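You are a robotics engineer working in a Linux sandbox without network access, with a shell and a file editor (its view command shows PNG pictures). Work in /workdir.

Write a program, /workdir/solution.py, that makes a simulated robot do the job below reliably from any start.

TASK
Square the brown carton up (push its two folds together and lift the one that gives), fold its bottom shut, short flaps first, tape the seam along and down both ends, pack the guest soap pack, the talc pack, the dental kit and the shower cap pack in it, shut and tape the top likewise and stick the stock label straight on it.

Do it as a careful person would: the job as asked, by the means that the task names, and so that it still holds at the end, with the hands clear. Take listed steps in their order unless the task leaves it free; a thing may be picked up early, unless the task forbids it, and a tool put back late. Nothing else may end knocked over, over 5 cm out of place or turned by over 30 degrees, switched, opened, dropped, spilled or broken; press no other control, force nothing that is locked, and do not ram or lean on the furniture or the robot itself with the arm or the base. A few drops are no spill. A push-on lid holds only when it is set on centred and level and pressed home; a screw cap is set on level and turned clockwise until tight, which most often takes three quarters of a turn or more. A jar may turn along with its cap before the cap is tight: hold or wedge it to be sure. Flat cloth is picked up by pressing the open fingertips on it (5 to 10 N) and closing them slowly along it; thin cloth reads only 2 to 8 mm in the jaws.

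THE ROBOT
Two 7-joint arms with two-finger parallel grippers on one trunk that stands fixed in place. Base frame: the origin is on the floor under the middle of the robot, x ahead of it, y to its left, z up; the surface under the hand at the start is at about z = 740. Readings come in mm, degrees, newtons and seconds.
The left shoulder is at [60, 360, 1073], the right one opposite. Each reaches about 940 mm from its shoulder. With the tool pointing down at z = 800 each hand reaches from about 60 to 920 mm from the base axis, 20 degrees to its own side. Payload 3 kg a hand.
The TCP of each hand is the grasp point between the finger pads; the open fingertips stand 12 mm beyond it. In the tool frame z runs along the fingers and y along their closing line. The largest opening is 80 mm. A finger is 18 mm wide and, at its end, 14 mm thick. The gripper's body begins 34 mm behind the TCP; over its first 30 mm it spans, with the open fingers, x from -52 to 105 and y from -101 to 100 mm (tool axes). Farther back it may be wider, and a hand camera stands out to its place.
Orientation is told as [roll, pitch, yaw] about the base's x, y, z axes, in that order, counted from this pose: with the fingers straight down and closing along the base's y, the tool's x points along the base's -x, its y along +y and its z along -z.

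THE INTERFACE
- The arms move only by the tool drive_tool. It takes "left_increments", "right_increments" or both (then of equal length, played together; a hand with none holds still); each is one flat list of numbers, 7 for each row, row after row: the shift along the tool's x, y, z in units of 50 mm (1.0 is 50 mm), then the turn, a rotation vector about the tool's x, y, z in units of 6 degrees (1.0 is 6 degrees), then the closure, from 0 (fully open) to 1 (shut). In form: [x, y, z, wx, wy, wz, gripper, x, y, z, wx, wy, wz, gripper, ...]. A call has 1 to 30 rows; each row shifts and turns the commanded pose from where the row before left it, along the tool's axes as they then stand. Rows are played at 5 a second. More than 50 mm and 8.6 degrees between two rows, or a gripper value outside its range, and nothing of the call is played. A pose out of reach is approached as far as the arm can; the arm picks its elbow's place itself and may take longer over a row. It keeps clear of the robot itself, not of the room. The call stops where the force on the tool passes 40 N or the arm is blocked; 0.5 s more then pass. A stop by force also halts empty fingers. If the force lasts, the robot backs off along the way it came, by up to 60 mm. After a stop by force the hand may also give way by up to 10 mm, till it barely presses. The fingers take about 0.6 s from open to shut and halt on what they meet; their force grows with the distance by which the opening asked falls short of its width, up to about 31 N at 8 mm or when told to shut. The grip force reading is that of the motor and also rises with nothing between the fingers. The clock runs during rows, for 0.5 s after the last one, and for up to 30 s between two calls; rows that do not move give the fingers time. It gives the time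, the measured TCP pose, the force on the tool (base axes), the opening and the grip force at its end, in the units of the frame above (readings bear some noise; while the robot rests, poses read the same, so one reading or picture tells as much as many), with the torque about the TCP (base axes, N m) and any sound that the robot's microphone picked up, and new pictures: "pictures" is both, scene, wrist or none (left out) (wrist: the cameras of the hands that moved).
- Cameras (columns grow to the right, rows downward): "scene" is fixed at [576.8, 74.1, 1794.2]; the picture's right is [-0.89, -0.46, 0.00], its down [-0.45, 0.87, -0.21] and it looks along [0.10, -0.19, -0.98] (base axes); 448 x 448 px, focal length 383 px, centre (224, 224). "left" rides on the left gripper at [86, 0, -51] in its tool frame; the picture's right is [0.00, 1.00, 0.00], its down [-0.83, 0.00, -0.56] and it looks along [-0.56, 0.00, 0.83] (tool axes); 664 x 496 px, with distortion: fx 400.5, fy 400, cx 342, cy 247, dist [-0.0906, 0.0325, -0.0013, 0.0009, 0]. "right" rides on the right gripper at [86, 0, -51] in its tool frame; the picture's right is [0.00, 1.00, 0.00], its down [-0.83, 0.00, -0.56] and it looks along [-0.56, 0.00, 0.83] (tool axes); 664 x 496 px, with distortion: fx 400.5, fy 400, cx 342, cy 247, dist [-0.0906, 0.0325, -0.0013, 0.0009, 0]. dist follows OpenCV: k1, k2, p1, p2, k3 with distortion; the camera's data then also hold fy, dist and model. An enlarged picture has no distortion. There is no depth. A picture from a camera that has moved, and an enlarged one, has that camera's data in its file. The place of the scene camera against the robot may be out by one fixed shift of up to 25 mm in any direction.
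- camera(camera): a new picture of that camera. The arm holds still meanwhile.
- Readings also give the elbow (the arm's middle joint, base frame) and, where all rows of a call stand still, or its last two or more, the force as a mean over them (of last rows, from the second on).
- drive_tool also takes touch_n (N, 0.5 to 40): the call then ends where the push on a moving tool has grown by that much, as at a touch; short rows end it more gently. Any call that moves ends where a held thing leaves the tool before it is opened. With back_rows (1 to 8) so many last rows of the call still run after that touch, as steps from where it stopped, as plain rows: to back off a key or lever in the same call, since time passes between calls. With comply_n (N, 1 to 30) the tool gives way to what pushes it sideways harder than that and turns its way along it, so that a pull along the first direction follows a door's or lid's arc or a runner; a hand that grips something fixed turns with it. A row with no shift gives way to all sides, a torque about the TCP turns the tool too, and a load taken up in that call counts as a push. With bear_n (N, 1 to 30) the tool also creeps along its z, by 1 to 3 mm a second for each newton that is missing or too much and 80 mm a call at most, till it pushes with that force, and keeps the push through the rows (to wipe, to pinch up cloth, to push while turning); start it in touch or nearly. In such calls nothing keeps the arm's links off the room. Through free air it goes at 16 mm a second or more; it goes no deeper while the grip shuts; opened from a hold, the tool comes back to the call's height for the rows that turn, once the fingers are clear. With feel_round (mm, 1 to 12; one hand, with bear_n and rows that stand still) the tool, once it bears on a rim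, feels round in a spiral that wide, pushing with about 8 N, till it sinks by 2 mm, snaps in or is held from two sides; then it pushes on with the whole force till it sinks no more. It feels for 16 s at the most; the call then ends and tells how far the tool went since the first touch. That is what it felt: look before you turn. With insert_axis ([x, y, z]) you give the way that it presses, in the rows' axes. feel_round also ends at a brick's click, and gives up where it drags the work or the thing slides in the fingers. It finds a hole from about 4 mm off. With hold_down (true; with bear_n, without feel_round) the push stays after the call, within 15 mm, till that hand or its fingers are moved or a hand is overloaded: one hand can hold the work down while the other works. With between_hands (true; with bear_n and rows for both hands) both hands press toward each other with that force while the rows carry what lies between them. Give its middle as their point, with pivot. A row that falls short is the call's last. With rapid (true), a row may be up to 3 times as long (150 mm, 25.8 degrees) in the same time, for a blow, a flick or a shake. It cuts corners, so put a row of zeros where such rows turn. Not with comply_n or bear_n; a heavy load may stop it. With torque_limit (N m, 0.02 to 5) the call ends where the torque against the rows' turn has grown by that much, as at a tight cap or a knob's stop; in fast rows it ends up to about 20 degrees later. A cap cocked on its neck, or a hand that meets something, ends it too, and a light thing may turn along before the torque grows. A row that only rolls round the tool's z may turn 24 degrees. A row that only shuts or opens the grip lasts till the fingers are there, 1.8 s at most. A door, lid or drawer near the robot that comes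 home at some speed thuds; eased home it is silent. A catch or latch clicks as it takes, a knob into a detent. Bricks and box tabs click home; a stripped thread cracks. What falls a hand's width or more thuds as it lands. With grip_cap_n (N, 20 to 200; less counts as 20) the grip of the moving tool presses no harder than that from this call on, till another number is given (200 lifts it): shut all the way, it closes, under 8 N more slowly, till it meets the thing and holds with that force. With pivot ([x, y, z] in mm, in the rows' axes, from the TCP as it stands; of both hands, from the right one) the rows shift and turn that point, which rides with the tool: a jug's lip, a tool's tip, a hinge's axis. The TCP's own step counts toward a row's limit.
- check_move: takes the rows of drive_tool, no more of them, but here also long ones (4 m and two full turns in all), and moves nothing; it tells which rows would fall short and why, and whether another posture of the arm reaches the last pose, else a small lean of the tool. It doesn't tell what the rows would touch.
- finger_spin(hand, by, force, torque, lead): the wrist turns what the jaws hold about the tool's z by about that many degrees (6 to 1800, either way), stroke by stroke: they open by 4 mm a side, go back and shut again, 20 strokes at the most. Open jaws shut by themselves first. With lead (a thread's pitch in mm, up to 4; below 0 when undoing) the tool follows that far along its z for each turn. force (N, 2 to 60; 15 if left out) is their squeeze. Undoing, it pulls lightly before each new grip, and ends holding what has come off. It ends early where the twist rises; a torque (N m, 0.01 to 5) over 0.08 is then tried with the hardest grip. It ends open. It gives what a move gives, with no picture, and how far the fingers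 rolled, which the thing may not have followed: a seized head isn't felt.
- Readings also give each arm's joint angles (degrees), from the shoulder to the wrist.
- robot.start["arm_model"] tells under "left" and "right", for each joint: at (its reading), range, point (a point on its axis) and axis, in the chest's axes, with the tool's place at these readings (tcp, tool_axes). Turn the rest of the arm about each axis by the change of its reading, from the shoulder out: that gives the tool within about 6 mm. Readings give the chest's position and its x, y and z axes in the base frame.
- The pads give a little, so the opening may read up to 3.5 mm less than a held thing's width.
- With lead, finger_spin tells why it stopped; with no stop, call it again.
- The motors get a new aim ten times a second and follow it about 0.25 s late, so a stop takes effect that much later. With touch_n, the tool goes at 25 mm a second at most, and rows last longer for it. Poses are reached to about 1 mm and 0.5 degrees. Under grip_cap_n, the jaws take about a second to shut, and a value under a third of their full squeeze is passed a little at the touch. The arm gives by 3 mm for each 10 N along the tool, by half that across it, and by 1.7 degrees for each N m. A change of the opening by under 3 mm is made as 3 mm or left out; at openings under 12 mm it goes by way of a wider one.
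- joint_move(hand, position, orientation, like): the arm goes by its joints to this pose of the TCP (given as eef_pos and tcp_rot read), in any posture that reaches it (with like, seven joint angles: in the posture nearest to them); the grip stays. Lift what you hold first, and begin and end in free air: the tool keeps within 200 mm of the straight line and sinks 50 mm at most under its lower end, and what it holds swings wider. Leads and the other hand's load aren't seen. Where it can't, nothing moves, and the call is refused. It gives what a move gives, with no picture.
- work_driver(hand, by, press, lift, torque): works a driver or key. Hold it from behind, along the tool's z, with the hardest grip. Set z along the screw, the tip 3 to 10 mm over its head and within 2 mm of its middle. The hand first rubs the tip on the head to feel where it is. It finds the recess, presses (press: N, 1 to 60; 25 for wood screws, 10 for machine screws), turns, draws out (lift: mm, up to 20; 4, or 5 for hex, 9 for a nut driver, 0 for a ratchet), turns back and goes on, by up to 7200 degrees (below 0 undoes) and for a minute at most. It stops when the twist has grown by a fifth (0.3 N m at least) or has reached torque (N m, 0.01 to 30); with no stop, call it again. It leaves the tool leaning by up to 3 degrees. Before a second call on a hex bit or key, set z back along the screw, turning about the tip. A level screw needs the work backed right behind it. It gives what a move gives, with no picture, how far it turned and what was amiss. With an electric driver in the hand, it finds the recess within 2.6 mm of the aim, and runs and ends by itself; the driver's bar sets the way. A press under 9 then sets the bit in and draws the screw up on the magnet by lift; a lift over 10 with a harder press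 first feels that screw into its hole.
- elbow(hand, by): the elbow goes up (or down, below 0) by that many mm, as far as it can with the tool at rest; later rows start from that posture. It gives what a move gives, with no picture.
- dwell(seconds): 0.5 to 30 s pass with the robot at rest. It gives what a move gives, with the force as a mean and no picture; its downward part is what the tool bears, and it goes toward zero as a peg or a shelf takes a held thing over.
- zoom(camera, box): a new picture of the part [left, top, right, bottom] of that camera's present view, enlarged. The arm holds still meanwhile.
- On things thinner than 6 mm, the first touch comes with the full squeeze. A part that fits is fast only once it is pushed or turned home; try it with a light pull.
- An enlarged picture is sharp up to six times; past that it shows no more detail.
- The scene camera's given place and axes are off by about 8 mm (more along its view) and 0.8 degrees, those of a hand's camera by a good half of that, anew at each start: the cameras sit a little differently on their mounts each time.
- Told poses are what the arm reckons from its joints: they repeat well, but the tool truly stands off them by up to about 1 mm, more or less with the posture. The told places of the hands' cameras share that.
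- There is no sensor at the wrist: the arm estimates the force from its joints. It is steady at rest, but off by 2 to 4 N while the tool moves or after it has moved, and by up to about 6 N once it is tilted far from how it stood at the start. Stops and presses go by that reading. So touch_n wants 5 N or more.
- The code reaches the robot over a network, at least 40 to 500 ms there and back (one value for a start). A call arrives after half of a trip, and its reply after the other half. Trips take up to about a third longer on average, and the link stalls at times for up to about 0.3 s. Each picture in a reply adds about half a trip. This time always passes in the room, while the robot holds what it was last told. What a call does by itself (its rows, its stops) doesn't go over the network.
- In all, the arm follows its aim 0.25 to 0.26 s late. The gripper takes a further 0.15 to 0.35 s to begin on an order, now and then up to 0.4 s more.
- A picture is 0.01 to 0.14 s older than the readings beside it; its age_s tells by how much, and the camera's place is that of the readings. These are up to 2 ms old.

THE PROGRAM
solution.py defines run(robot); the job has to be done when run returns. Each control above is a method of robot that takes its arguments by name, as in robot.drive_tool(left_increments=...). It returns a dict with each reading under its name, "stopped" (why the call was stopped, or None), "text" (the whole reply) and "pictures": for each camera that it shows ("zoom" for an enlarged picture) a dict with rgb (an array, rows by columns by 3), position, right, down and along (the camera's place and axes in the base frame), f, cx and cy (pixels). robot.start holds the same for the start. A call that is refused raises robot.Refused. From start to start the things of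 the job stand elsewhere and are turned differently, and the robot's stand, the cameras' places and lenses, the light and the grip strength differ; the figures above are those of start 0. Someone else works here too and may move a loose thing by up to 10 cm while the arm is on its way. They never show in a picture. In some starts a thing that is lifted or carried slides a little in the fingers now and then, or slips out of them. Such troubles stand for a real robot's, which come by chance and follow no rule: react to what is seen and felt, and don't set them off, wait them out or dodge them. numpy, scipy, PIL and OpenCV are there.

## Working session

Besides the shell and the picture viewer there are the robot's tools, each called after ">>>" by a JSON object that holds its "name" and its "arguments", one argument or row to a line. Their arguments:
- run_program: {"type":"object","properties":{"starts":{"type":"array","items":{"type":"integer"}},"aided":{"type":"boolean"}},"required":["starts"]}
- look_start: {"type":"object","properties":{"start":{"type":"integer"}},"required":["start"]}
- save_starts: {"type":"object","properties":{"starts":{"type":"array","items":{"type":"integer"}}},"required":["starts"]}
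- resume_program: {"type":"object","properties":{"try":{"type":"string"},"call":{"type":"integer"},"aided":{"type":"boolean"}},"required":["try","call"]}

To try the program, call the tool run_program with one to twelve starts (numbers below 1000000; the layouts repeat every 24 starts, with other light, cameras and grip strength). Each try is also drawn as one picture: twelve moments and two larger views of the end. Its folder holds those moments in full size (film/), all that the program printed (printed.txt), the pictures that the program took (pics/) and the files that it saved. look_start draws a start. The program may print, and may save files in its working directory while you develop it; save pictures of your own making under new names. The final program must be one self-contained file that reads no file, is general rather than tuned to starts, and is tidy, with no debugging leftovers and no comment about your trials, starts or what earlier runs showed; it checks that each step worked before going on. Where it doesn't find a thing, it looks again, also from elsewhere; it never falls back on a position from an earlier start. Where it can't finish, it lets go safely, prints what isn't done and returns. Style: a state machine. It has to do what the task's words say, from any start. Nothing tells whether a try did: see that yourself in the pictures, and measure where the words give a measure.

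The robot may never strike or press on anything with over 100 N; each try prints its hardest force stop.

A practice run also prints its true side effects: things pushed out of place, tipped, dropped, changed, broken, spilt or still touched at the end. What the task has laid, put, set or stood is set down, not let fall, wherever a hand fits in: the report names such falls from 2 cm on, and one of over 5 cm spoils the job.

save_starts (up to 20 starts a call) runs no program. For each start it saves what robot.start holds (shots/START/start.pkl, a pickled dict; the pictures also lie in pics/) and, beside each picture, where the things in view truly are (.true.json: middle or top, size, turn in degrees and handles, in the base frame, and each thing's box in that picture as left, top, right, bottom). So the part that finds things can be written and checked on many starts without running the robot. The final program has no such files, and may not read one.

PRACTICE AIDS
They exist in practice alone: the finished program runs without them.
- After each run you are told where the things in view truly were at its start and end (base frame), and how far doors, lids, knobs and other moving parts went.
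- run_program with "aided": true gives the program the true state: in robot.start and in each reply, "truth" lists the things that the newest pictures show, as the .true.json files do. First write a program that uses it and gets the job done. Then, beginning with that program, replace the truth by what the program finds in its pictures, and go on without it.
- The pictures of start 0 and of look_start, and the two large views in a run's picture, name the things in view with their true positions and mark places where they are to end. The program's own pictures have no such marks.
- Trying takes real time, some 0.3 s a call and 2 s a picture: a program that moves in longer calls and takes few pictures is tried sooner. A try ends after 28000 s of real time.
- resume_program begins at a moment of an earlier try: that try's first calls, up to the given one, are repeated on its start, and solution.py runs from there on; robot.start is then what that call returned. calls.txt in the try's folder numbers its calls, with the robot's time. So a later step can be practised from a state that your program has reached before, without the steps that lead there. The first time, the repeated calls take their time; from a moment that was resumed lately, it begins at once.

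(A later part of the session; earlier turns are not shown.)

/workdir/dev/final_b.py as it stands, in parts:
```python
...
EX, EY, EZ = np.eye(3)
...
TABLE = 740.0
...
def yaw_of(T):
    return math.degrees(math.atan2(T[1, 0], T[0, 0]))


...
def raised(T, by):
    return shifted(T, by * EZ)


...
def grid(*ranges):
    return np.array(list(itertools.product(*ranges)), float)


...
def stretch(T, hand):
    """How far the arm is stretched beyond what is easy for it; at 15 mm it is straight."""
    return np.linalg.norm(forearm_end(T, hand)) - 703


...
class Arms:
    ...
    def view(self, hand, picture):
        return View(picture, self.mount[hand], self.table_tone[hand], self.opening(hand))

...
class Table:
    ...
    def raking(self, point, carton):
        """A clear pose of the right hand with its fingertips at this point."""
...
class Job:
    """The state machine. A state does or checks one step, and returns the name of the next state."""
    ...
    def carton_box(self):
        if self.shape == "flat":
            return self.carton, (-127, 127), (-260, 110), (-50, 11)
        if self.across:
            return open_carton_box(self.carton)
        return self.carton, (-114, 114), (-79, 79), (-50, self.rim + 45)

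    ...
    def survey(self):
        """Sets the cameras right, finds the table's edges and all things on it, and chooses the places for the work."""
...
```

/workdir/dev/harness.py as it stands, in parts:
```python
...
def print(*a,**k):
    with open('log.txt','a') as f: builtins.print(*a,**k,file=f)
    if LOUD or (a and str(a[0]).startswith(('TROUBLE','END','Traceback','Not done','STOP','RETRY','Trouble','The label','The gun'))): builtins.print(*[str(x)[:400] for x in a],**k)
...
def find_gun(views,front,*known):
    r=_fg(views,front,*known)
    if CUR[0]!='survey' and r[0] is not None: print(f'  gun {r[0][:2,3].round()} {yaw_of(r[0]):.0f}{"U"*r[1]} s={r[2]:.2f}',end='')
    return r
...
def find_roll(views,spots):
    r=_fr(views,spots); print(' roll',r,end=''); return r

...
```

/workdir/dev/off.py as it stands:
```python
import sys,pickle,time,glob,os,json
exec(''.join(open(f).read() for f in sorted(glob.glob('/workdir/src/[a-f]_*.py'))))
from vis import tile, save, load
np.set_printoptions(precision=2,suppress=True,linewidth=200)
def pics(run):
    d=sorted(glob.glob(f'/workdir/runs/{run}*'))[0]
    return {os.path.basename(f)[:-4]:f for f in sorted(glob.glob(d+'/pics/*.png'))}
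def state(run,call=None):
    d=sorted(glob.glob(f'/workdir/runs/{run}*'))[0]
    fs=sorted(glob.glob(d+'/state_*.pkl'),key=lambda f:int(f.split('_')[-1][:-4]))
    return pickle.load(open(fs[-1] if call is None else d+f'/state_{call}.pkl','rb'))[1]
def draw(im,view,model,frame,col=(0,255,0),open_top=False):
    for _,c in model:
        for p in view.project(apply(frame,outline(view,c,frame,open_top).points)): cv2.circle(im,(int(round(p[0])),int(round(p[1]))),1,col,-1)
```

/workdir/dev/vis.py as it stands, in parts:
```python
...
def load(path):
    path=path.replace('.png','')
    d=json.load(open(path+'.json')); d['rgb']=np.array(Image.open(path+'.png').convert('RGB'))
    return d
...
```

View /workdir/dev/m1.png

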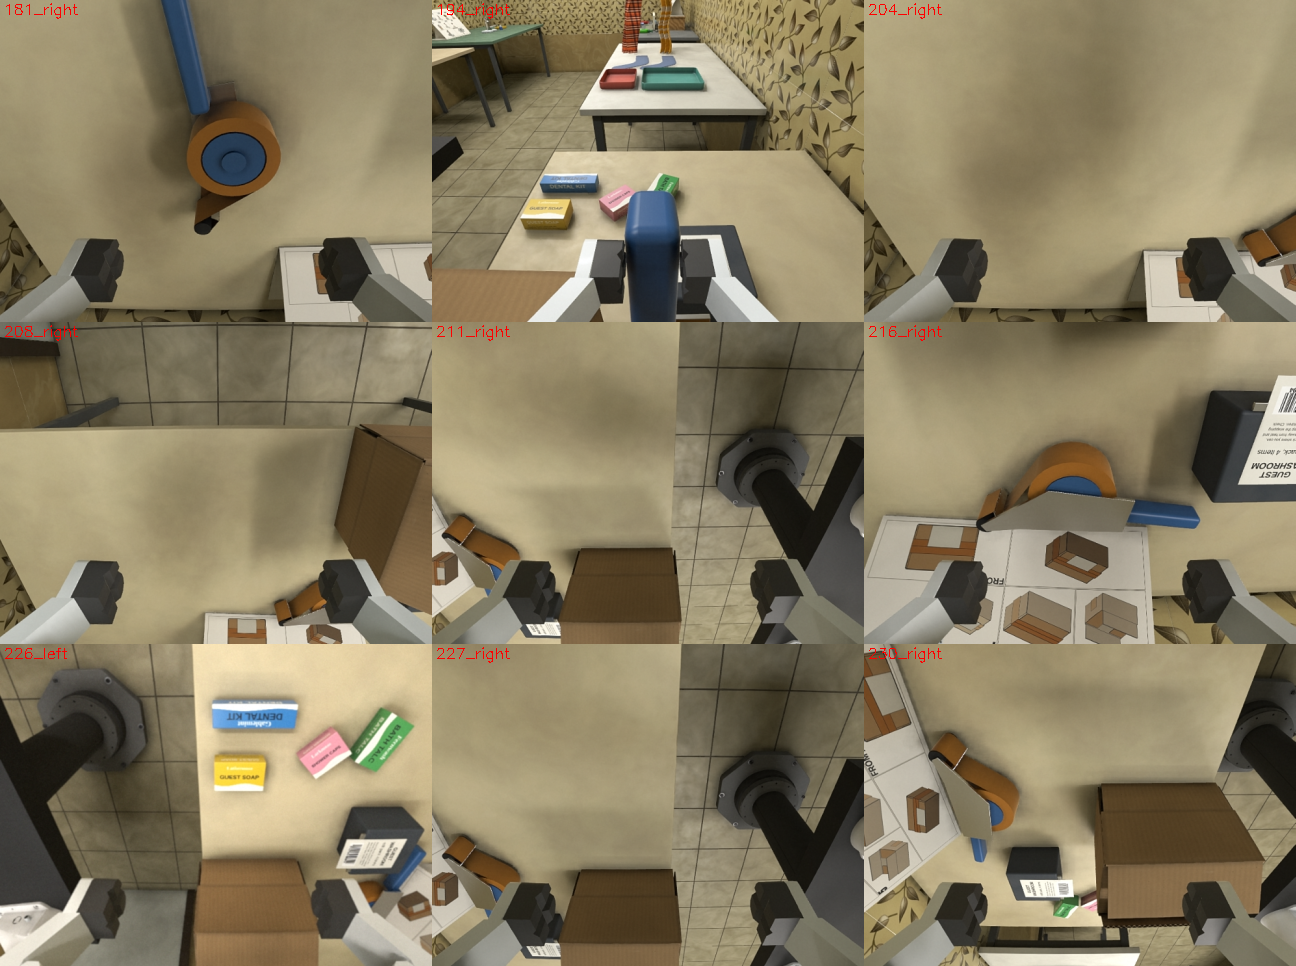

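```bash
cd /workdir; cat src/e_plan.py
```

```text
# ---------------------------------------------------------------- planning

ROLLER = np.array([141.0, -50.0, 29.0])
LEG = 47
PACKING_PITCH = 22
HAND_SHAPE = np.vstack([grid((-24, 0, 24), np.linspace(-101, 101, 15), (-36, -90)), grid((-50, 98), (-15, 15), [-45]),
                        grid([112], (-15, 15), [-66]), grid((-44, 44), (-40, 40, 105), (-125, -170))])
GUN_SHAPE = np.vstack([drum(33.5, 10, 54, 0, 58), grid(np.linspace(-20, 153, 5), [-62], (0, 58)),
                       grid([120], [0], (0, 58)), grid([153], [-30], (0, 58)),
                       grid(np.linspace(-152, -45, 5), (-28, -7), (14, 44))])


def gun_grasp(lean=0.0, twist=0.0):
    """The hand on the gun's handle, in the gun's frame."""
    return pose([-37, -17.5, 31], turn(EY, -lean) @ turn(EZ, twist) @ DOWN)


def gun_pose(x, z, pitch, y=0.0, roll=90.0):
    """The gun with its roller at x along the seam and z above the table, pitched nose down; unrolled, it lies flat."""
    return tip_pose([x, y, z], turn(EX, roll) @ turn(EZ, -pitch), ROLLER)


def cramping(carton, rim, pitch, margin=0):
    """How much too near the right wrist and the gun's handle come to the shoulder, at the carton's near end."""
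    gun = carton @ gun_pose(-135, rim, pitch)
    return (lack(np.linalg.norm(wrist(gun @ gun_grasp(), "right")), 280 + margin)
            + lack(distance(SHOULDER["right"][None], gun @ pose([-152, -17.5, 29])), 165 + margin))


def rearing(angle, y, lean, twist, lift=0.0):
    """The hand at the end of the handle, when the gun is raised on its nose by this angle; in the lying gun's frame."""
    place = [150 - 288 * cos(angle) + 29 * sin(angle), y, 288 * sin(angle) + 28 * cos(angle) + lift]
    return pose(place, turn(EY, -lean * angle / 60) @ turn(EZ, twist) @ DOWN)


def pitched(pitch):
    return axes([sin(pitch), 0, -cos(pitch)], EX)


def awkwardness(T):
    """A cost for poses that take the left arm near the end of its reach or of its last joint, or fold its wrist."""
    arm = wrist(T, "left")
    reach, backward = np.linalg.norm(arm), -unit(arm[:2]) @ T[:2, 2]
    last_joint = lean_and_twist(T, "left")[1] - math.degrees(math.atan2(arm[1], arm[0]))
    return (3 * lack(last_joint, -175) + 3 * lack(90, last_joint) + lack(-40, stretch(T, "left")) + lack(reach, 430)
            + 0.5 * max(backward, 0) * lack(reach, 680))


def right_arm_reaches(T):
    arm = wrist(T, "right")
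    last_joint = lean_and_twist(T, "right")[1] - math.degrees(math.atan2(arm[1], arm[0]))
    return stretch(T, "right") < 6 and np.linalg.norm(arm) > 300 and -105 < last_joint < 195


def cheapest(options):
    """Of options that begin with their cost, the rest of the cheapest; or nothing."""
    return min(options, key=lambda option: option[0])[1:] if options else None


def footprint(frame, xs, ys):
    return apply(frame, grid(np.linspace(*xs, 10), np.linspace(*ys, 8), [0]))


def pack_box(frame, size):
    return frame, (-size[0] / 2, size[0] / 2), (-size[1] / 2, size[1] / 2), (-50, size[2])


def pack_footprint(frame, size):
    return footprint(*pack_box(frame, size)[:3])


def room(points, frame, *spans):
    """How far the points keep outside a box in this frame; below zero where they enter it."""
    local = apply(inverse(frame), points)[:, :len(spans)]
    low, high = np.array(spans, float).T
    beyond = np.maximum(low - local, local - high)
    return (np.linalg.norm(beyond.clip(0), axis=1) + beyond.max(axis=1).clip(max=0)).min()


def distance(points, frame):
    return np.linalg.norm(points[:, :2] - frame[:2, 3], axis=1).min()


def squaring_room(points, place):
    return min(room(points, place, (-130, 130), (-262, 150)), room(points, place, (-45, 75), (0, 262)),
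               distance(points, place) - 145)


def working_room(points, place):
    return min(room(points, place, (-35, 35), (-205, 205)), distance(points, place) - 150)


def open_carton_box(place):
    return on_table(*place[:2, 3], 0), (-120, 120), (-152, 152), (-50, 172)


class Table:
    """What lies where on the table, and the places chosen for the work."""

    def __init__(self, front, left_end):
        self.front, self.left_end = front, left_end
        self.gun = self.feeder = self.squaring_place = self.work_place = self.packing_place = None
        self.gun_upturned = False
        self.packs = {}
        self.flat_way = []

    @property
    def board(self):
        """A box behind the face of the board that leans at the back of the table."""
        return pose([self.front + 425, 0, TABLE], turn(EY, 26)), (0, 500), (-450, 100), (-100, 400)

    def tall_things(self):
        return np.vstack([footprint(self.feeder, (-57, 84), (-60, 60)), footprint(self.gun, (-153, -20), (-28, -7)),
                          footprint(self.gun, (-20, 153), (-62, 64))])

    def choose_places(self, flat):
        """Chooses where to square the carton, where and how turned to tape it, and where to pack it."""
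        tall = self.tall_things()
        packs = [pack_footprint(*pack) for pack in self.packs.values()]
        label_way = footprint(self.feeder, (-230, -57), (-40, 110))
        spots = grid(self.front + np.arange(110, 241, 10), np.arange(-320, 20, 10))

        def way(place):
            return [blend(flat, place, share) for share in np.linspace(0.2, 1, 5)]

        def squaring_cost(place):
            crowding = (lack(room(tall, place, (-127, 127), (-262, 190)), 15)
                        + lack(room(tall, place, (-50, 50), (-340, 0)), 15)
                        + lack(room(tall, place, (-105, 105), (-315, 262)), 10) + lack(distance(tall, place), 155)
                        + lack(min(room(tall, frame, (-127, 127), (-260, 110)) for frame in way(place)), 8))
            return (10 * crowding + 25 * sum(squaring_room(pack, place) < 5 for pack in packs)
                    + 0.5 * lack(place[0, 3], self.front + 135) + 0.5 * lack(place[0, 3], 520)
                    + 3 * lack(self.front + 190, place[0, 3])
                    + 3 * lack(800, distance(SHOULDER["left"][None], place))
                    + 0.1 * np.linalg.norm(place[:2, 3] - (600, -170)))

        def work_cost(place):
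            crowding = (lack(distance(tall, place), 180) + lack(room(tall, place, (-110, 110), (-230, 230)), 10)
                        + lack(room(label_way, place, (-114, 114), (-79, 79)), 15))
            straining = (3 * cramping(place, 179, 38) + cramping(place, 179, 38, 20)
                         + lack(790, distance(SHOULDER["left"][None], place))
                         + lack(-10, stretch(place @ gun_pose(140, 200, 90) @ gun_grasp(), "right")))
            return (10 * crowding + 3 * straining + 15 * sum(working_room(pack, place) < 5 for pack in packs)
                    + lack(place[0, 3], self.front + 130) + 0.5 * lack(self.front + 190, place[0, 3])
                    + lack(100, gap(place, self.squaring_place)[0])
                    + 1.5 * abs(yaw_of(place)) + 0.3 * lack(place[1, 3], -150))

        self.squaring_place = min((on_table(*spot, 0) for spot in spots), key=squaring_cost)
        self.flat_way = [flat] + way(self.squaring_place)
        self.work_place = min((on_table(*spot, yaw) for spot in spots for yaw in range(-20, 16, 5)), key=work_cost)
        x, y = self.work_place[:2, 3]
        too_far = lack(770, distance(SHOULDER["left"][None], self.work_place))
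        self.packing_place = on_table(max(x - 1.6 * too_far, min(x, self.front + 100)), y, 0)

    def spare_room(self, points):
        """How far a pack with this footprint keeps out of the way of the work that is still to do."""
        rooms = [room(points, frame, (-127, 127), (-260, 110)) for frame in self.flat_way]
        rooms += [squaring_room(points, self.squaring_place)] if self.flat_way else []
        return min([working_room(points, place) for place in (self.work_place, self.packing_place)] + rooms)

    def obstacles(self, name):
        """Boxes round the feeder's body and all packs but the named one."""
        packs = [pack_box(*pack) for other, pack in self.packs.items() if other != name]
        return packs + [(self.feeder, (-30, 84), (-60, 60), (-50, 76))]

    def hand_room(self, T, opening, name, *boxes):
        """How far a hand at this pose keeps from these boxes, the feeder and all packs but the named one."""
        fingers = grid((-9, 9), np.outer((-1, 1), (opening / 2, opening / 2 + 15)).ravel(), (12, -10))
        points = apply(T, np.vstack([HAND_SHAPE, fingers]))
        boxes = [*boxes, (self.feeder, (-57, 0), (-38, 38), (-50, 76)), *self.obstacles(name)]
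        return min(points[:, 2].min() - TABLE, *(room(points, *box) for box in boxes))

    def grasps(self, name, frame, carton, pitches=(0, PACKING_PITCH, -PACKING_PITCH)):
        """Clear grasps of a pack in this frame, the easiest first: cost, the left hand's pose in the frame, opening."""
        size = self.packs[name][1]
        options = []
        for pitch, flip in itertools.product(pitches, (0, 180)):
            grasp = pose((size[2] - 2) * EZ, turn(EZ, flip) @ pitched(pitch))
            clear, opening = max((min(10, self.hand_room(frame @ grasp, opening, name, carton)), opening)
                                 for opening in (min(80, size[1] + 24), size[1] + 12))
            if clear > 3 and stretch(frame @ grasp, "left") < 10:
                options.append((8 * lack(clear, 8) + awkwardness(frame @ grasp), grasp, opening))
        return sorted(options, key=lambda option: option[0])

    def packing_cost(self, name, frame):
        """How hard it will be to take a pack from this frame once the carton stands open."""
        grasps = self.grasps(name, frame, open_carton_box(self.packing_place), [PACKING_PITCH])
        return grasps[0][0] if grasps else 1000

    def well_placed(self, name):
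        frame, size = self.packs[name]
        return self.spare_room(pack_footprint(frame, size)) > 5 and self.packing_cost(name, frame) < 50

    def table_room(self, points):
        return min(points[:, 0].min() - self.front, self.left_end - points[:, 1].max())

    def parking(self, name, carton):
        """A grasp of a pack, its opening, and a free place for the pack from which it is easy to take again."""
        frame, size = self.packs[name]
        grasps = self.grasps(name, frame, carton)
        if not grasps:
            return None
        others = np.vstack([footprint(*box[:3]) for box in self.obstacles(name)])
        places = []
        for x, y, yaw in grid(range(35, 400, 20), np.arange(0, self.left_end - 30, 20), range(0, 180, 30)):
            place = on_table(self.front + x, y, yaw)
            points = pack_footprint(place, size)
            inside, apart = self.table_room(points), room(others, *pack_box(place, size)[:3])
            if inside > 10 and apart > 10 and self.spare_room(points) > 12:
                strain = min(awkwardness(place @ pose(30 * EZ, turn(EZ, flip) @ pitched(PACKING_PITCH)))
                             for flip in (0, 180))
                places.append((strain + lack(apart, 45) + lack(inside, 25) + 0.05 * gap(place, frame)[0], place))
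        places.sort(key=lambda option: option[0])
        places = (place for _, place in places if self.packing_cost(name, place) < 25)
        options = []
        for (rank, place), flip, (cost, grasp, opening) in itertools.product(
                enumerate(itertools.islice(places, 25)), (0, 180), grasps):
            place = place @ pose([0, 0, 0], turn(EZ, flip))
            if self.hand_room(place @ grasp, size[1] + 12, name, carton) > 6:
                strain = awkwardness(place @ grasp) + 0.03 * gap(place, frame)[1]
                options.append((cost + rank + strain, grasp, opening, place))
        return cheapest(options)

    def sliding(self, name, carton):
        """For a pack that is hemmed in: the left hand's pose in its frame, and the shift that draws it free."""
        frame, size = self.packs[name]
        points = pack_footprint(frame, size)
        options = []
        for length, heading in grid(range(20, 141, 20), range(0, 360, 30)):
            shift = length * turn(EZ, heading) @ EX
            grasps = self.grasps(name, shifted(frame, shift), carton)
            if not grasps or self.table_room(points + shift) < 5:
                continue
            swept = np.vstack([points + share * shift for share in (0.25, 0.5, 0.75, 1)])
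            crowding = sum(lack(room(swept, *box[:3]), 3) for box in [carton, *self.obstacles(name)])
            for share, yaw, pitch in grid((0, -0.3, 0.3), range(0, 360, 45), (0, -PACKING_PITCH)):
                tip = [9 * (pitch < 0), 0, 12.5]
                press = tip_pose([share * size[0], 0, size[2]], turn(EZ, yaw) @ pitched(pitch), tip)
                clear = min(self.hand_room(shifted(frame @ press, part * shift), 4, name, carton) for part in (0, 1))
                if clear > 4 and stretch(frame @ press, "left") < 10:
                    cost = grasps[0][0] + 20 * crowding + 0.5 * length + 60 * abs(share) + 3 * lack(clear, 12)
                    options.append((cost + awkwardness(frame @ press), press, shift))
        return cheapest(options)

    def right_hand_room(self, T, opening, carton):
        """How far the right hand at this pose, and its forearm, keep from all but the gun; below zero out of reach."""
        forearm = SHOULDER["right"] + np.outer((1, 0.8, 0.6), forearm_end(T, "right")) + np.outer((0, 40, 80), EZ)
        clear = min(self.hand_room(T, opening, None, carton, self.board), room(forearm, *carton) - 95)
        return clear if right_arm_reaches(T) else -1.0

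    def gun_room(self, frames, carton):
        points = np.vstack([apply(frame, GUN_SHAPE) for frame in frames])
        return min(room(points, *box) for box in [carton, self.board, *self.obstacles(None)])

    def fetching(self, place, carton):
        """A clear grip on the gun, and the frame as near to place as may be in which this grip can lay it down."""
        options = []
        for lean, twist, short in grid((0, 4, 8, 13, -13), (0, 180), (0, -45, 45)):
            grip, goal = gun_grasp(lean, twist), place @ pose([0, 0, 0], turn(EZ, short))
            if self.right_hand_room(self.gun @ grip, 56, carton) > 3 and right_arm_reaches(goal @ grip):
                strain = max(lack(-10, stretch(frame @ grip, "right")) for frame in (self.gun, goal))
                options.append((abs(lean) + twist + 10 * abs(short) + strain, grip, goal))
        return cheapest(options)

    def turning_over(self, place, carton):
        """For a gun that lies upside down: the ways of the hand that raise it, swing it over and lay it down there."""
        options = []
        for lean, twist, short in grid((6, 33, 60), (0, 180), (0, -45, 45, -90, 90)):
            goal = place @ pose([0, 0, 0], turn(EZ, short))
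            up = [self.gun @ rearing(angle, 17.5, lean, twist) for angle in range(0, 61, 5)]
            down = [goal @ rearing(angle, -17.5, 66 - lean, twist + 180) for angle in range(60, -1, -5)]
            over = [raised(up[-1], 45), raised(down[0], 45), down[0]]
            if min(self.right_hand_room(T, 56, carton) for T in up[::4] + over + down[::4]) > 3:
                options.append((abs(short) + abs(lean - 33) + gap(*over[:2])[1], up, over, down))
        return cheapest(options)

    def raking(self, point, carton):
        """A clear pose of the right hand with its fingertips at this point."""
        options = []
        for forward, leftward, twist in grid((0, 12, 24, 36), (0, 15, 30), range(0, 360, 45)):
            T = tip_pose(point, turn(EY, -forward) @ turn(EX, leftward) @ turn(EZ, twist) @ DOWN, [0, 0, 12.5])
            if (clear := self.right_hand_room(T, 0, carton)) > 0:
                options.append((10 * lack(clear, 15) + forward + leftward, T))
        return cheapest(options)
```

```bash
cd /workdir; cat dev/mk.py; cat src/d_arms.py; grep -n "def find_roll" -A22 src/c_find.py; grep -n "def find_slip" -A42 src/c_find.py; grep -n "def find_gun" -A30 src/c_find.py
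```

```text
# usage: mk.py [from=RUN:CALL] [stop=state] [n=count] [v=a,b] [final=1] | mk.py final
import sys,glob,base64
src=''.join(open(f).read() for f in sorted(glob.glob('/workdir/src/*.py')))
if sys.argv[1:]!=['final']:
    o=dict(a.split('=') for a in sys.argv[1:]); saved=''
    if 'from' in o:
        r,c=o['from'].split(':'); saved=base64.b64encode(open(sorted(glob.glob(f'/workdir/runs/{r}*/state_{c}.pkl'))[0],'rb').read()).decode()
    src+=open('/workdir/dev/harness.py').read()+f"\nLOUD={int(o.get('loud',0))}\nSAVED={saved!r}\nSTOP={o.get('stop')!r}\nCOUNT=[{o.get('n',999)}]\nV.update({o.get('v','').split(',')!r})\nFINAL={int(o.get('final',1))}\nSPLIT.update({o.get('split','').split(',')!r})\nEVERY[0]={o.get('every',1)}\n"
    if 'extra' in o: src+=open('/workdir/dev/'+o['extra']).read()
compile(src,'s','exec'); open('/workdir/solution.py','w').write(src)


# ---------------------------------------------------------------- arms

HARDEST_GRIP = {"left": 30, "right": 200}


def wrist(T, hand):
    """Where the wrist is, seen from the shoulder."""
    return T[:3, 3] - 207 * T[:3, 2] - SHOULDER[hand]


def forearm_end(T, hand):
    """Where the forearm ends, beside the wrist, seen from the shoulder."""
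    arm = wrist(T, hand)
    return arm - 88 * unit(arm - T[:3, 2] * (arm @ T[:3, 2]))


def stretch(T, hand):
    """How far the arm is stretched beyond what is easy for it; at 15 mm it is straight."""
    return np.linalg.norm(forearm_end(T, hand)) - 703


def within_reach(T, hand):
    """This pose, drawn toward the shoulder if it would stretch the arm."""
    return shifted(T, -unit(wrist(T, hand) * (1, 1, 0)) * lack(3, stretch(T, hand)))


def lean_and_twist(T, hand):
    """The tool's lean from straight down (a rotation vector) and its twist, unwrapped to suit the last joint."""
    lean = np.cross(-EZ, T[:3, 2])
    lean *= math.acos(np.clip(-T[2, 2], -1, 1)) / max(np.linalg.norm(lean), 1e-9)
    twist = yaw_of(Rotation.from_rotvec(-lean).as_matrix() @ T[:3, :3] @ DOWN)
    outward = unit(wrist(T, hand) * (1, 1, 0))
    middle = math.degrees(math.atan2(outward[1], outward[0]) - lean @ outward) - 45 * SIDE[hand]
    return lean, middle + wrap(twist - middle)


def glide(A, B, hand):
    """The way from pose A to pose B, as a function of the share gone."""
    if gap(A, B)[1] < 30:
        return lambda share: blend(A, B, share)
    (lean_a, twist_a), (lean_b, twist_b) = lean_and_twist(A, hand), lean_and_twist(B, hand)
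    return lambda share: pose(A[:3, 3] + share * (B[:3, 3] - A[:3, 3]),
                              Rotation.from_rotvec(lean_a + share * (lean_b - lean_a)).as_matrix()
                              @ turn(EZ, twist_a + share * (twist_b - twist_a)) @ DOWN)


class Arms:
    """Moves the two hands through poses of the base frame, and takes their pictures."""

    def __init__(self, robot):
        self.robot, self.now = robot, robot.start
        self.aim = {hand: self.at(hand) for hand in HANDS}
        self.width = {hand: 80.0 for hand in HANDS}
        self.mount = {hand: np.eye(4) for hand in HANDS}
        self.table_tone = {hand: 0.0 for hand in HANDS}
        self.heard = ""

    def at(self, hand):
        rotation = Rotation.from_euler("xyz", self.now[hand + "_tcp_rot"], degrees=True).as_matrix()
        return pose(self.now[hand + "_eef_pos"], rotation @ DOWN)

    def opening(self, hand):
        return self.now[hand + "_opening"]

    def force(self, hand):
        return np.array(self.now.get(hand + "_mean force", self.now[hand + "_contact_force"]), float)

    def paths(self, goals, step, spin):
        """Cuts the ways through the goals into rows, as many for one hand as for the other."""
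        goals = {hand: listed(goal) for hand, goal in goals.items()}
        paths = {hand: [self.aim[hand]] for hand in goals}
        for k in range(max(map(len, goals.values()))):
            ways = {hand: glide(paths[hand][-1], goal[min(k, len(goal) - 1)], hand) for hand, goal in goals.items()}
            parts = np.array([gap(way(i / 6), way((i + 1) / 6)) for way in ways.values() for i in range(6)])
            count = max(1, math.ceil(6 * (parts / (step, spin)).max() - 1e-6))
            for hand, way in ways.items():
                paths[hand] += [way((i + 1) / count) for i in range(count)]
        return paths

    def rows(self, hand, path):
        rows = []
        for before, after in zip(path, path[1:]):
            step = inverse(before) @ after
            twist = Rotation.from_matrix(step[:3, :3]).as_rotvec(degrees=True)
            rows += [*step[:3, 3] / 50, *twist / 6, 1 - self.width[hand] / 80]
        return [float(number) for number in rows]

    def go(self, goals, step=40.0, spin=8.0, jaws=None, rest=0, exact=True, **options):
        """Moves each hand to its goal, a pose or a list of poses. Tells whether a touch ended the move."""
        paths = self.paths(goals, step, spin)
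        for hand, path in paths.items():
            path[1:] = [T if exact else within_reach(T, hand) for T in path[1:] + [path[-1]] * rest]
            self.width[hand] = self.width[hand] if jaws is None else jaws
        for first in range(0, len(path) - 1, 30):
            parts = {hand: path[first:first + 31] for hand, path in paths.items()}
            rows = {hand + "_increments": self.rows(hand, part) for hand, part in parts.items()}
            self.now = self.robot.drive_tool(**rows, **options)
            self.heard += str(self.now.get("heard", ""))
            stopped, short = self.now["stopped"], "hand out of reach" in self.now["text"]
            for hand, part in parts.items():
                self.aim[hand] = self.at(hand) if stopped or short else part[-1]
            if short and max(gap(self.at(hand), part[-1])[0] for hand, part in parts.items()) > 12:
                raise Trouble("a hand cannot reach its place")
            if stopped and "as was asked" in stopped:
                return True
            if stopped:
                raise Trouble(stopped)
        return False

    def travel(self, goals, **options):
        """A move that ends in free air, where the hands truly stand at their aims."""
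        goals = {hand: [within_reach(T, hand) for T in listed(goal)] for hand, goal in goals.items()}
        self.go(goals, rest=1, exact=False, **options)
        for hand in goals:
            self.aim[hand] = self.at(hand)

    def press(self, hand, way, toward, force, stiffness, start, end, idle=None):
        """Follows way(depth) from free air at start till the hand pushes with this force, and tells the depth."""
        self.go({hand: way(start)}, step=5, rest=2)
        idle, depth = self.force(hand) if idle is None else idle, start
        while (push := (idle - self.force(hand)) @ toward) < force - 1:
            if depth >= end:
                raise Trouble("there is nothing to press on")
            depth = min(end, depth + np.clip((force - push) / stiffness, 1, 5))
            self.go({hand: way(depth)}, step=3, rest=2)
        return depth

    def jaws(self, width, hand):
        self.go({hand: self.aim[hand]}, jaws=width, rest=2, grip_cap_n=HARDEST_GRIP[hand])

    def settle(self, hand, out):
        """With the tool where it is, takes an arm that has drifted into an easy posture, its elbow so far outward."""
        T, joints = self.aim[hand], self.now[hand + "_joint angles"]
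        line = unit(wrist(T, hand) * (1, 1, 0))
        outward = SIDE[hand] * np.cross(EZ, line) @ (self.now[hand + "_elbow"] - SHOULDER[hand])
        if abs(outward - out) < 60 and max(abs(joints[2]), abs(joints[4])) < 95 and joints[5] > 15:
            return
        bearing = -SIDE[hand] * math.degrees(math.atan2(line[1], line[0]))
        last_joint = bearing + SIDE[hand] * lean_and_twist(T, hand)[1]
        like = [bearing - 0.4 * out, 15 + 0.2 * out, 0.45 * out, joints[3], 0, 60, last_joint]
        angles = Rotation.from_matrix(T[:3, :3] @ DOWN).as_euler("xyz", degrees=True).tolist()
        with contextlib.suppress(self.robot.Refused):
            self.now = self.robot.joint_move(hand=hand, position=T[:3, 3].tolist(), orientation=angles, like=like)
            self.aim[hand] = self.at(hand)

    def picture(self, hand):
        return self.robot.camera(camera=hand)["pictures"][hand]

    def view(self, hand, picture):
        return View(picture, self.mount[hand], self.table_tone[hand], self.opening(hand))

    def look(self, *hands):
        return [self.view(hand, self.picture(hand)) for hand in hands]
175:def find_roll(views, spots):
176-    """The middle of the gun's roll, however the gun lies: among these spots, where most views show its colour."""
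177-    votes = sum(seen & (nearest_colour(tones) == "orange") for tones, seen in (view.tones(spots) for view in views))
178-    likely = spots[(votes >= 2) & (votes >= np.sort(votes, axis=None)[-40])]
179-    if not len(likely):
180-        return None
181-    near = np.linalg.norm(likely[:, None] - likely[::len(likely) // 300 + 1], axis=2) < 80
182-    return likely[near[:, near.sum(axis=0).argmax()]].mean(axis=0)
183-
184-
185-def find_feeder(views, front, *known):
186-    guesses = [on_table(*frame[:2, 3], yaw) @ pose(-27 * EX)
187-               for frame in patches(views, "dark", 55, front, 14000) for yaw in range(-60, 61, 30)]
188-    return fit(views, FEEDER, guesses + list(known), reach=36, swing=16)
189-
190-
191-def sightings(views, models):
192-    """Of the things that both of two views show well: where each view has them."""
193-    pairs = []
194-    for model, frame in models:
195-        middle = np.vstack([corners for _, corners in model]).mean(axis=0)
196-        fits = [fit([view], model, [frame], 9, 3) for view in views]
197-        if all(score > 0.5 for _, score in fits):
145:def find_slip(view, gun):
146-    """How the gun has slipped from this frame in the fingers, and the score: its handle looks wider where it rose."""
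147-    ends, shares = np.array([[-72, -17.5, 41], [-112, -17.5, 41]]), np.linspace(0, 1, 30)[:, None]
148-    edges, scores = [], []
149-    for side in (-1, 1):
150-        edge = ends + 12 * side * EY
151-        for span, width in ((np.arange(-14, 14, 0.4), 4), (np.arange(-1, 1, 0.05), 2)):
152-            lines = edge + grid(0.6 * span, span)[..., None] * EY
153-            points = lines[:, :1] + shares * (lines[:, 1:] - lines[:, :1])
154-            step, _ = view.steps(apply(gun, points), -side * gun[:3, 0], width)
155-            score = np.tanh(step @ unit(COLOURS["blue"]) / 0.3).mean(axis=1)
156-            edge = lines[score.argmax()]
157-        edges.append(edge)
158-        scores.append(score.max())
159-    camera = apply(inverse(gun), view.place)
160-    near, far = camera + ((edges[0] + edges[1]) / 2 - camera) * 21 / (edges[1] - edges[0])[:, 1:2]
161-    slope = (far[2] - near[2]) / (near[0] - far[0])
162-    place = [-30, 0, near[2] - slope * (-30 - near[0])]
163-    return tip_pose(place, turn(EY, math.degrees(math.atan(slope))), [-30, 0, 41]), min(scores)
164-
165-
166-def find_slide(view, gun):
167-    """How far the gun has slid forward in the fingers, by the rear edge of its side plate, and the score."""
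168-    slides = np.arange(-3, 37, 0.5)
169-    edges = grid([-38], np.linspace(10, 17, 9), [4]) + slides[:, None, None] * EX
170-    step, _ = view.steps(apply(gun, edges), -gun[:3, 1], 3)
171-    score = np.tanh(step @ unit(COLOURS["orange"]) / 0.25).mean(axis=1)
172-    return (slides[score.argmax()] if score.max() > 0.55 else 0.0), score.max()
173-
174-
175-def find_roll(views, spots):
176-    """The middle of the gun's roll, however the gun lies: among these spots, where most views show its colour."""
177-    votes = sum(seen & (nearest_colour(tones) == "orange") for tones, seen in (view.tones(spots) for view in views))
178-    likely = spots[(votes >= 2) & (votes >= np.sort(votes, axis=None)[-40])]
179-    if not len(likely):
180-        return None
181-    near = np.linalg.norm(likely[:, None] - likely[::len(likely) // 300 + 1], axis=2) < 80
182-    return likely[near[:, near.sum(axis=0).argmax()]].mean(axis=0)
183-
184-
185-def find_feeder(views, front, *known):
186-    guesses = [on_table(*frame[:2, 3], yaw) @ pose(-27 * EX)
187-               for frame in patches(views, "dark", 55, front, 14000) for yaw in range(-60, 61, 30)]
130:def find_gun(views, front, *known):
131-    """The gun's frame on the table, whether it lies upside down, and the score."""
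132-    rolls = patches(views, "orange", 45, front, 11000)
133-    found = []
134-    for model, roll_at, side, dullness in ((GUN, (33.5, 10, 0), -1, 0), (UPTURNED_GUN, (45, -25, 0), 1, 0.1)):
135-        def handle_share(frame):
136-            return colour_share(views, apply(frame, grid(range(-140, -45, 5), (14 * side, 21 * side), [42])), "blue")
137-
138-        guesses = [max((on_table(*roll[:2, 3], yaw) @ inverse(pose(roll_at)) for yaw in range(0, 360, 3)),
139-                       key=handle_share) for roll in rolls]
140-        frame, score = fit(views, model, guesses + list(known), reach=27, swing=12)
141-        found.append((frame, model is UPTURNED_GUN, score + dullness if score and handle_share(frame) > 0.4 else 0.0))
142-    return max(found, key=lambda option: option[-1])
143-
144-
145-def find_slip(view, gun):
146-    """How the gun has slipped from this frame in the fingers, and the score: its handle looks wider where it rose."""
147-    ends, shares = np.array([[-72, -17.5, 41], [-112, -17.5, 41]]), np.linspace(0, 1, 30)[:, None]
148-    edges, scores = [], []
149-    for side in (-1, 1):
150-        edge = ends + 12 * side * EY
151-        for span, width in ((np.arange(-14, 14, 0.4), 4), (np.arange(-1, 1, 0.05), 2)):
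152-            lines = edge + grid(0.6 * span, span)[..., None] * EY
153-            points = lines[:, :1] + shares * (lines[:, 1:] - lines[:, :1])
154-            step, _ = view.steps(apply(gun, points), -side * gun[:3, 0], width)
155-            score = np.tanh(step @ unit(COLOURS["blue"]) / 0.3).mean(axis=1)
156-            edge = lines[score.argmax()]
157-        edges.append(edge)
158-        scores.append(score.max())
159-    camera = apply(inverse(gun), view.place)
160-    near, far = camera + ((edges[0] + edges[1]) / 2 - camera) * 21 / (edges[1] - edges[0])[:, 1:2]
```

```bash
cd /workdir/dev; cat harness.py; cat > r104.py <<'E'
from off import *
class Fake:
    Refused=RuntimeError
    def __init__(s,d):
        s.start=pickle.load(open(glob.glob('/workdir/shots/*/start.pkl')[0],'rb'))
def rebuild(run):
    P=pics(run); job=Job(Fake(run)); arms=job.arms
    q=[load(P[k]) for k in list(P) if not k.startswith('000')][:4]
    arms.travel=lambda *a,**k:None
    arms.picture=lambda hand:q.pop(0)
    job.survey(); return job,P
if __name__=='__main__':
    job,P=rebuild('098_start104'); t=job.table; arms=job.arms
    print('front',t.front,'work',t.work_place[:2,3],yaw_of(t.work_place),'gun',t.gun[:2,3],yaw_of(t.gun))
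    V=lambda k:arms.view(k.split('_')[1],load(P[k]))
    for k in ('204_right','208_right','211_right','214_right','216_right','242_right','268_right','356_right'):
        f,u,s=find_gun([V(k)],t.front); print(k,f[:2,3],yaw_of(f),u,s)
    job.shape='open'; job.across=False; job.carton=t.work_place
    views=[V(k) for k in ('219_left','220_right','223_left','224_right','226_left','227_right','229_left','230_right')]
    spots = grid(np.arange(t.front, t.front + 520, 8), np.arange(-900, 200, 8), [0])
    roll = find_roll(views, spots + np.outer(np.arange(15, 250, 8) + TABLE, EZ)[:, None]); print(roll)
    T,=t.raking(roll+20*EZ,job.carton_box()); print(T, stretch(T,'right'), stretch(raised(T,TABLE-10-roll[2]),'right'))
    pickle.dump(job.__dict__|{'robot':None,'arms':(arms.mount,arms.table_tone)},open('j104.pkl','wb')) if 0 else 0
E
python3 r104.py
```

```text
# ======== dev harness
import pickle, base64, time, traceback
np.set_printoptions(precision=1, suppress=True, linewidth=220)
import builtins
def print(*a,**k):
    with open('log.txt','a') as f: builtins.print(*a,**k,file=f)
    if LOUD or (a and str(a[0]).startswith(('TROUBLE','END','Traceback','Not done','STOP','RETRY','Trouble','The label','The gun'))): builtins.print(*[str(x)[:400] for x in a],**k)
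LOG=[]
class Counting:
    def __init__(self, robot, n):
        self._r=robot; self.n=n; self.start=robot.start; self.Refused=robot.Refused; self.truth={}; self.note(robot.start)
    def note(self,r):
        for t in r.get('truth',[]) or []: self.truth[t['name']]=t
        if r.get('truth'): self.last=r['truth']
    def __getattr__(self,k):
        f=getattr(self._r,k)
        def g(**kw):
            self.n+=1; r=f(**kw); self.note(r); LOG.append((self.n,CUR[0],k,kw,{a:b for a,b in r.items() if a not in ('pictures','truth')})); return r
        return g
V=set(); CUR=['']
_go=Arms.go
def _vgo(self,goals,*a,**o):
    try: return _go(self,goals,*a,**o)
    finally:
        extra=[l for l in self.now['text'].split('\n') if not l.startswith(('time_s','left_','right_','chest','left joints','right joints','stops so far','hardest press','heard'))]
        if (CUR[0] and CUR[0] in V) or 'all' in V or (extra and 'touch_n' not in o):
            s=f'\n    #{self.robot.n}'
            for h in goals: s+=f" {h[0].upper()} p={self.at(h)[:3,3].round()} e={self.at(h)[:3,3]-self.aim[h][:3,3]} F={self.force(h)} o={self.opening(h)}"
            print(s,self.heard[:60],' / '.join(extra)[:260],end='')
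SPLIT=set(); EVERY=[1]
def _sgo(self,goals,*a,**o):
    n=max(len(g) if isinstance(g,list) else 1 for g in goals.values())
    if not CUR[0] or CUR[0] not in SPLIT or n<3: return _vgo(self,goals,*a,**o)
    for k in range(0,n,EVERY[0]):
        part={h:(g[k:k+EVERY[0]] or g[-1:]) if isinstance(g,list) else g for h,g in goals.items()}
        r=_vgo(self,part,*a,**{**o,'rest':2,'pictures':'scene'}); print('        ',flaps(self.robot))
        if r: return r
    return False
Arms.go=_sgo
_fit=fit
FITS=[]
def fit(views,model,guesses,*a,**o):
    r=_fit(views,model,guesses,*a,**o); FITS.append(r)
    if 'fit' in V and CUR[0]!='survey' and r[0] is not None: print(f'    fit {model[0][0][0]} {r[0][:2,3]} {yaw_of(r[0]):.1f} s={r[1]:.2f} moved {gap(r[0],guesses[0])[0]:.1f}')
    return r
def true_carton(robot):
    T={t['name']:t for t in getattr(robot,'last',[])}; c=T.get('brown carton')
    if not c: return None
    W=[T[k]['now'] for k in ('brown carton back wall',) if k in T] or [180-T[k]['now'] for k in ('brown carton left wall','brown carton right wall') if k in T] or [90]
    if c.get('tilt',0)<45: return on_table(*c['centre'][:2],c['yaw']+90)
    sg=1 if c['centre'][2]>830 else -1
    a=c['yaw']+sg*90+sg*(W[0]-90)*-1
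    return on_table(c['centre'][0]+77*cos(a),c['centre'][1]+77*sin(a),c['yaw'])
def flaps(robot):
    T={t['name'].replace('brown carton ',''):t for t in getattr(robot,'last',[])}; s=''
    N={''.join(w[0] for w in n.split()):t['now'] for n,t in T.items() if 'now' in t}
    s='W=%g '%(N.get('lw') or N.get('rw') or 180-N.get('bw',180))
    for e in 'bt': s+=e.upper()+'['+' '.join('%.0f'%N[k+e+'f'] if k+e+'f' in N else '.' for k in 'lrfb')+'] '
    C=true_carton(robot)
    if C is not None:
        s+=f"t{T['brown carton'].get('tilt')}"
        for n in PACKS:
            if n in T and np.linalg.norm(np.array(T[n]['centre'][:2])-C[:2,3])<110:
                s+=f" {n[:3]}={apply(inverse(C),T[n]['centre']).round().astype(int).tolist()}t{T[n].get('tilt')}"
    return s
CS=[0]
_fic=Job.fit_carton
def _vfic(self,views):
    k=len(FITS); r=_fic(self,views); CS[0]=r[-1]
    print('  fits',' '.join('%.2f'%f[1] for f in FITS[k:]),end='')
    return r
Job.fit_carton=_vfic
for _n in ('flap_edges','shows','between_hands','cut_tape'):
    def _w(self,*a,_f=getattr(Job,_n),_n=_n):
        r=_f(self,*a); print(f' {_n}={r:.3f}',end=''); return r
    setattr(Job,_n,_w)
_fp=find_pack
def find_pack(views,front,name,*known):
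    r=_fp(views,front,name,*known)
    if CUR[0]!='survey' and r[0] is not None: print(f'  pack {name[:4]} {r[0][:2,3].round()} {yaw_of(r[0]):.0f} {r[1]} s={r[2]:.2f}',end='')
    return r
_fg=find_gun
def find_gun(views,front,*known):
    r=_fg(views,front,*known)
    if CUR[0]!='survey' and r[0] is not None: print(f'  gun {r[0][:2,3].round()} {yaw_of(r[0]):.0f}{"U"*r[1]} s={r[2]:.2f}',end='')
    return r
_cs=colour_share
def colour_share(views,points,*colours):
    r=_cs(views,points,*colours)
    if CUR[0]=='take_label' and 'white' in colours: print(f' bed={r:.2f}',end='')
    return r
_fc=Job.find_carton
def _vfc(self,*a,**o):
    try: return _fc(self,*a,**o)
    finally:
        C=true_carton(self.robot); e='' if C is None else f'e={self.carton[:2,3]-C[:2,3]} {wrap(yaw_of(self.carton)-yaw_of(C),90):.1f}'
        print(f'  C {self.carton[:2,3].round()} {yaw_of(self.carton):.0f} s={CS[0]:.2f} a={self.wall_angle} {e} {flaps(self.robot)}')
Job.find_carton=_vfc
def cmp(job):
    T=job.robot.truth; tb=job.table; s=f'    front {tb.front} left {tb.left_end} Q {tb.squaring_place[:2,3]} W {tb.work_place[:2,3]} {yaw_of(tb.work_place):.0f};'
    for n,f,dy,per in [('brown carton',job.carton,90,180),('blue tape gun',tb.gun,0,360),('stock label',tb.feeder,90,180)]+[(n,p[0],0,180) for n,p in tb.packs.items()]:
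        if n in T: s+=f" {n[:6]} {f[:2,3]-T[n]['centre'][:2]} {wrap(yaw_of(f)-T[n]['yaw']-dy,per):.1f}"
    print(s)
def state_of(job):
    d={k:v for k,v in job.__dict__.items() if k not in ('robot','arms','table')}
    return dict(job=d,table=job.table.__dict__ if job.table else None,arms={k:v for k,v in job.arms.__dict__.items() if k not in ('robot','now')},n=job.robot.n)
class Stop(BaseException): pass
STATES=[k for k in 'shove survey clear_space drag square set_walls stand_up fold_short turn_carton fold_long take_gun tape fetch_gun rake_gun turn_gun_over flip splay pack smooth_label take_label lay_label check_tape recover give_up size_up check_standing check_short_flaps check_place check_flip check_splay check_pack check_gun check_label'.split() if hasattr(Job,k)]
def wrap_state(name):
    f=getattr(Job,name)
    def g(self):
        if COUNT[0]<=0 or name==STOP: print('STOP at',name,self.robot.n); pickle.dump((name,state_of(self)),open(f'state_{self.robot.n}.pkl','wb')); raise Stop
        COUNT[0]-=1; CUR[0]=name
        pickle.dump((name,state_of(self)),open(f'state_{self.robot.n}.pkl','wb'))
        print(f"[{name} {self.robot.n}]",end='')
        r=f(self)
        if name=='survey': cmp(self)
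        return r
    setattr(Job,name,g)
for k in STATES: wrap_state(k)
def run(robot):
    if SAVED:
        name,st=pickle.loads(base64.b64decode(SAVED)); job=Job(Counting(robot,st['n'])); job.__dict__.update(st['job']); job.arms.__dict__.update(st['arms'])
        if st['table']: job.table=Table(0,0); job.table.__dict__.update(st['table'])
        name={'label':'take_label'}.get(name,name)
        if job.gun_place is None: job.gun_place=job.table.gun
        if job.table.packing_place is None: job.table.packing_place=on_table(*job.table.work_place[:2,3],0)
        for h in HANDS:
            if gap(job.arms.at(h),job.arms.aim[h])[0]>20: print('AIM RESET',h); job.arms.aim[h]=job.arms.at(h)
    else: name='survey'; job=Job(Counting(robot,0))
    try: job.run(name)
    except Stop: pass
    except Trouble as e: print('TROUBLE',e,[f'{f.name}:{f.lineno}' for f in traceback.extract_tb(e.__traceback__)][2:])
    except Exception: print(traceback.format_exc()[-900:])
    pickle.dump(({a:b for a,b in robot.start.items() if a not in ('pictures','truth')},LOG),open('log.pkl','wb'))
    print('END',job.robot.n,job.arms.now['time_s'])
    if FINAL: job.robot.camera(camera='scene'); print(flaps(job.robot))

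_fr=find_roll
def find_roll(views,spots):
    r=_fr(views,spots); print(' roll',r,end=''); return r

_fs=find_slip
def find_slip(view,gun):
    r=_fs(view,gun); print(f' slip {Rotation.from_matrix(r[0][:3,:3]).as_rotvec(degrees=True)[1]:.1f} roller {apply(r[0],ROLLER)-ROLLER} s={r[1]:.2f}',end=''); return r
def true_gun(job):
    g=job.robot.truth.get('blue tape gun'); G=job.arms.at('right')@inverse(job.grip)
    if g: print(f" true c{apply(inverse(G),g['centre']).round()} h{apply(inverse(G),g['handles'][0]).round()}",end='')
_mg=Job.measure_grip
def _vmg(self):
    try: _mg(self)
    finally: true_gun(self)
Job.measure_grip=_vmg
_fsl=find_slide
def find_slide(view,gun):
    r=_fsl(view,gun); print(f' slide {r[0]:.1f}/{r[1]:.2f}',end=''); return r
front 517.0 work [ 637. -170.] 0.0 gun [ 737.11 -634.57] 9.834094495877528
204_right [ 956.83 -300.28] 11.919330735571341 False 0.0
208_right [ 940.63 -295.15] -7.123287384275567 False 0.0
211_right [ 944.62 -278.99] -6.6727559670202075 False 0.0
214_right [ 953.48 -188.93] -101.49602202943872 True 0.634926307753121
216_right [ 950.43 -193.09] -101.16799265685377 True 0.6211260935504331
242_right [ 956.77 -179.09] -94.33598531370755 True 0.6247447434458484
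268_right [ 960.82 -170.89] -91.95999082106722 True 0.6443787772213581
356_right [ 959.65 -170.52] -91.95999082106722 True 0.6375455367238739
[ 921.62 -272.92  769.26]
[[  -0.81   -0.29    0.51  915.25]
 [   0.      0.87    0.5  -279.17]
 [  -0.59    0.4    -0.7   798.01]
 [   0.      0.      0.      1.  ]] -9.548042205819797 0.372129534428268
```

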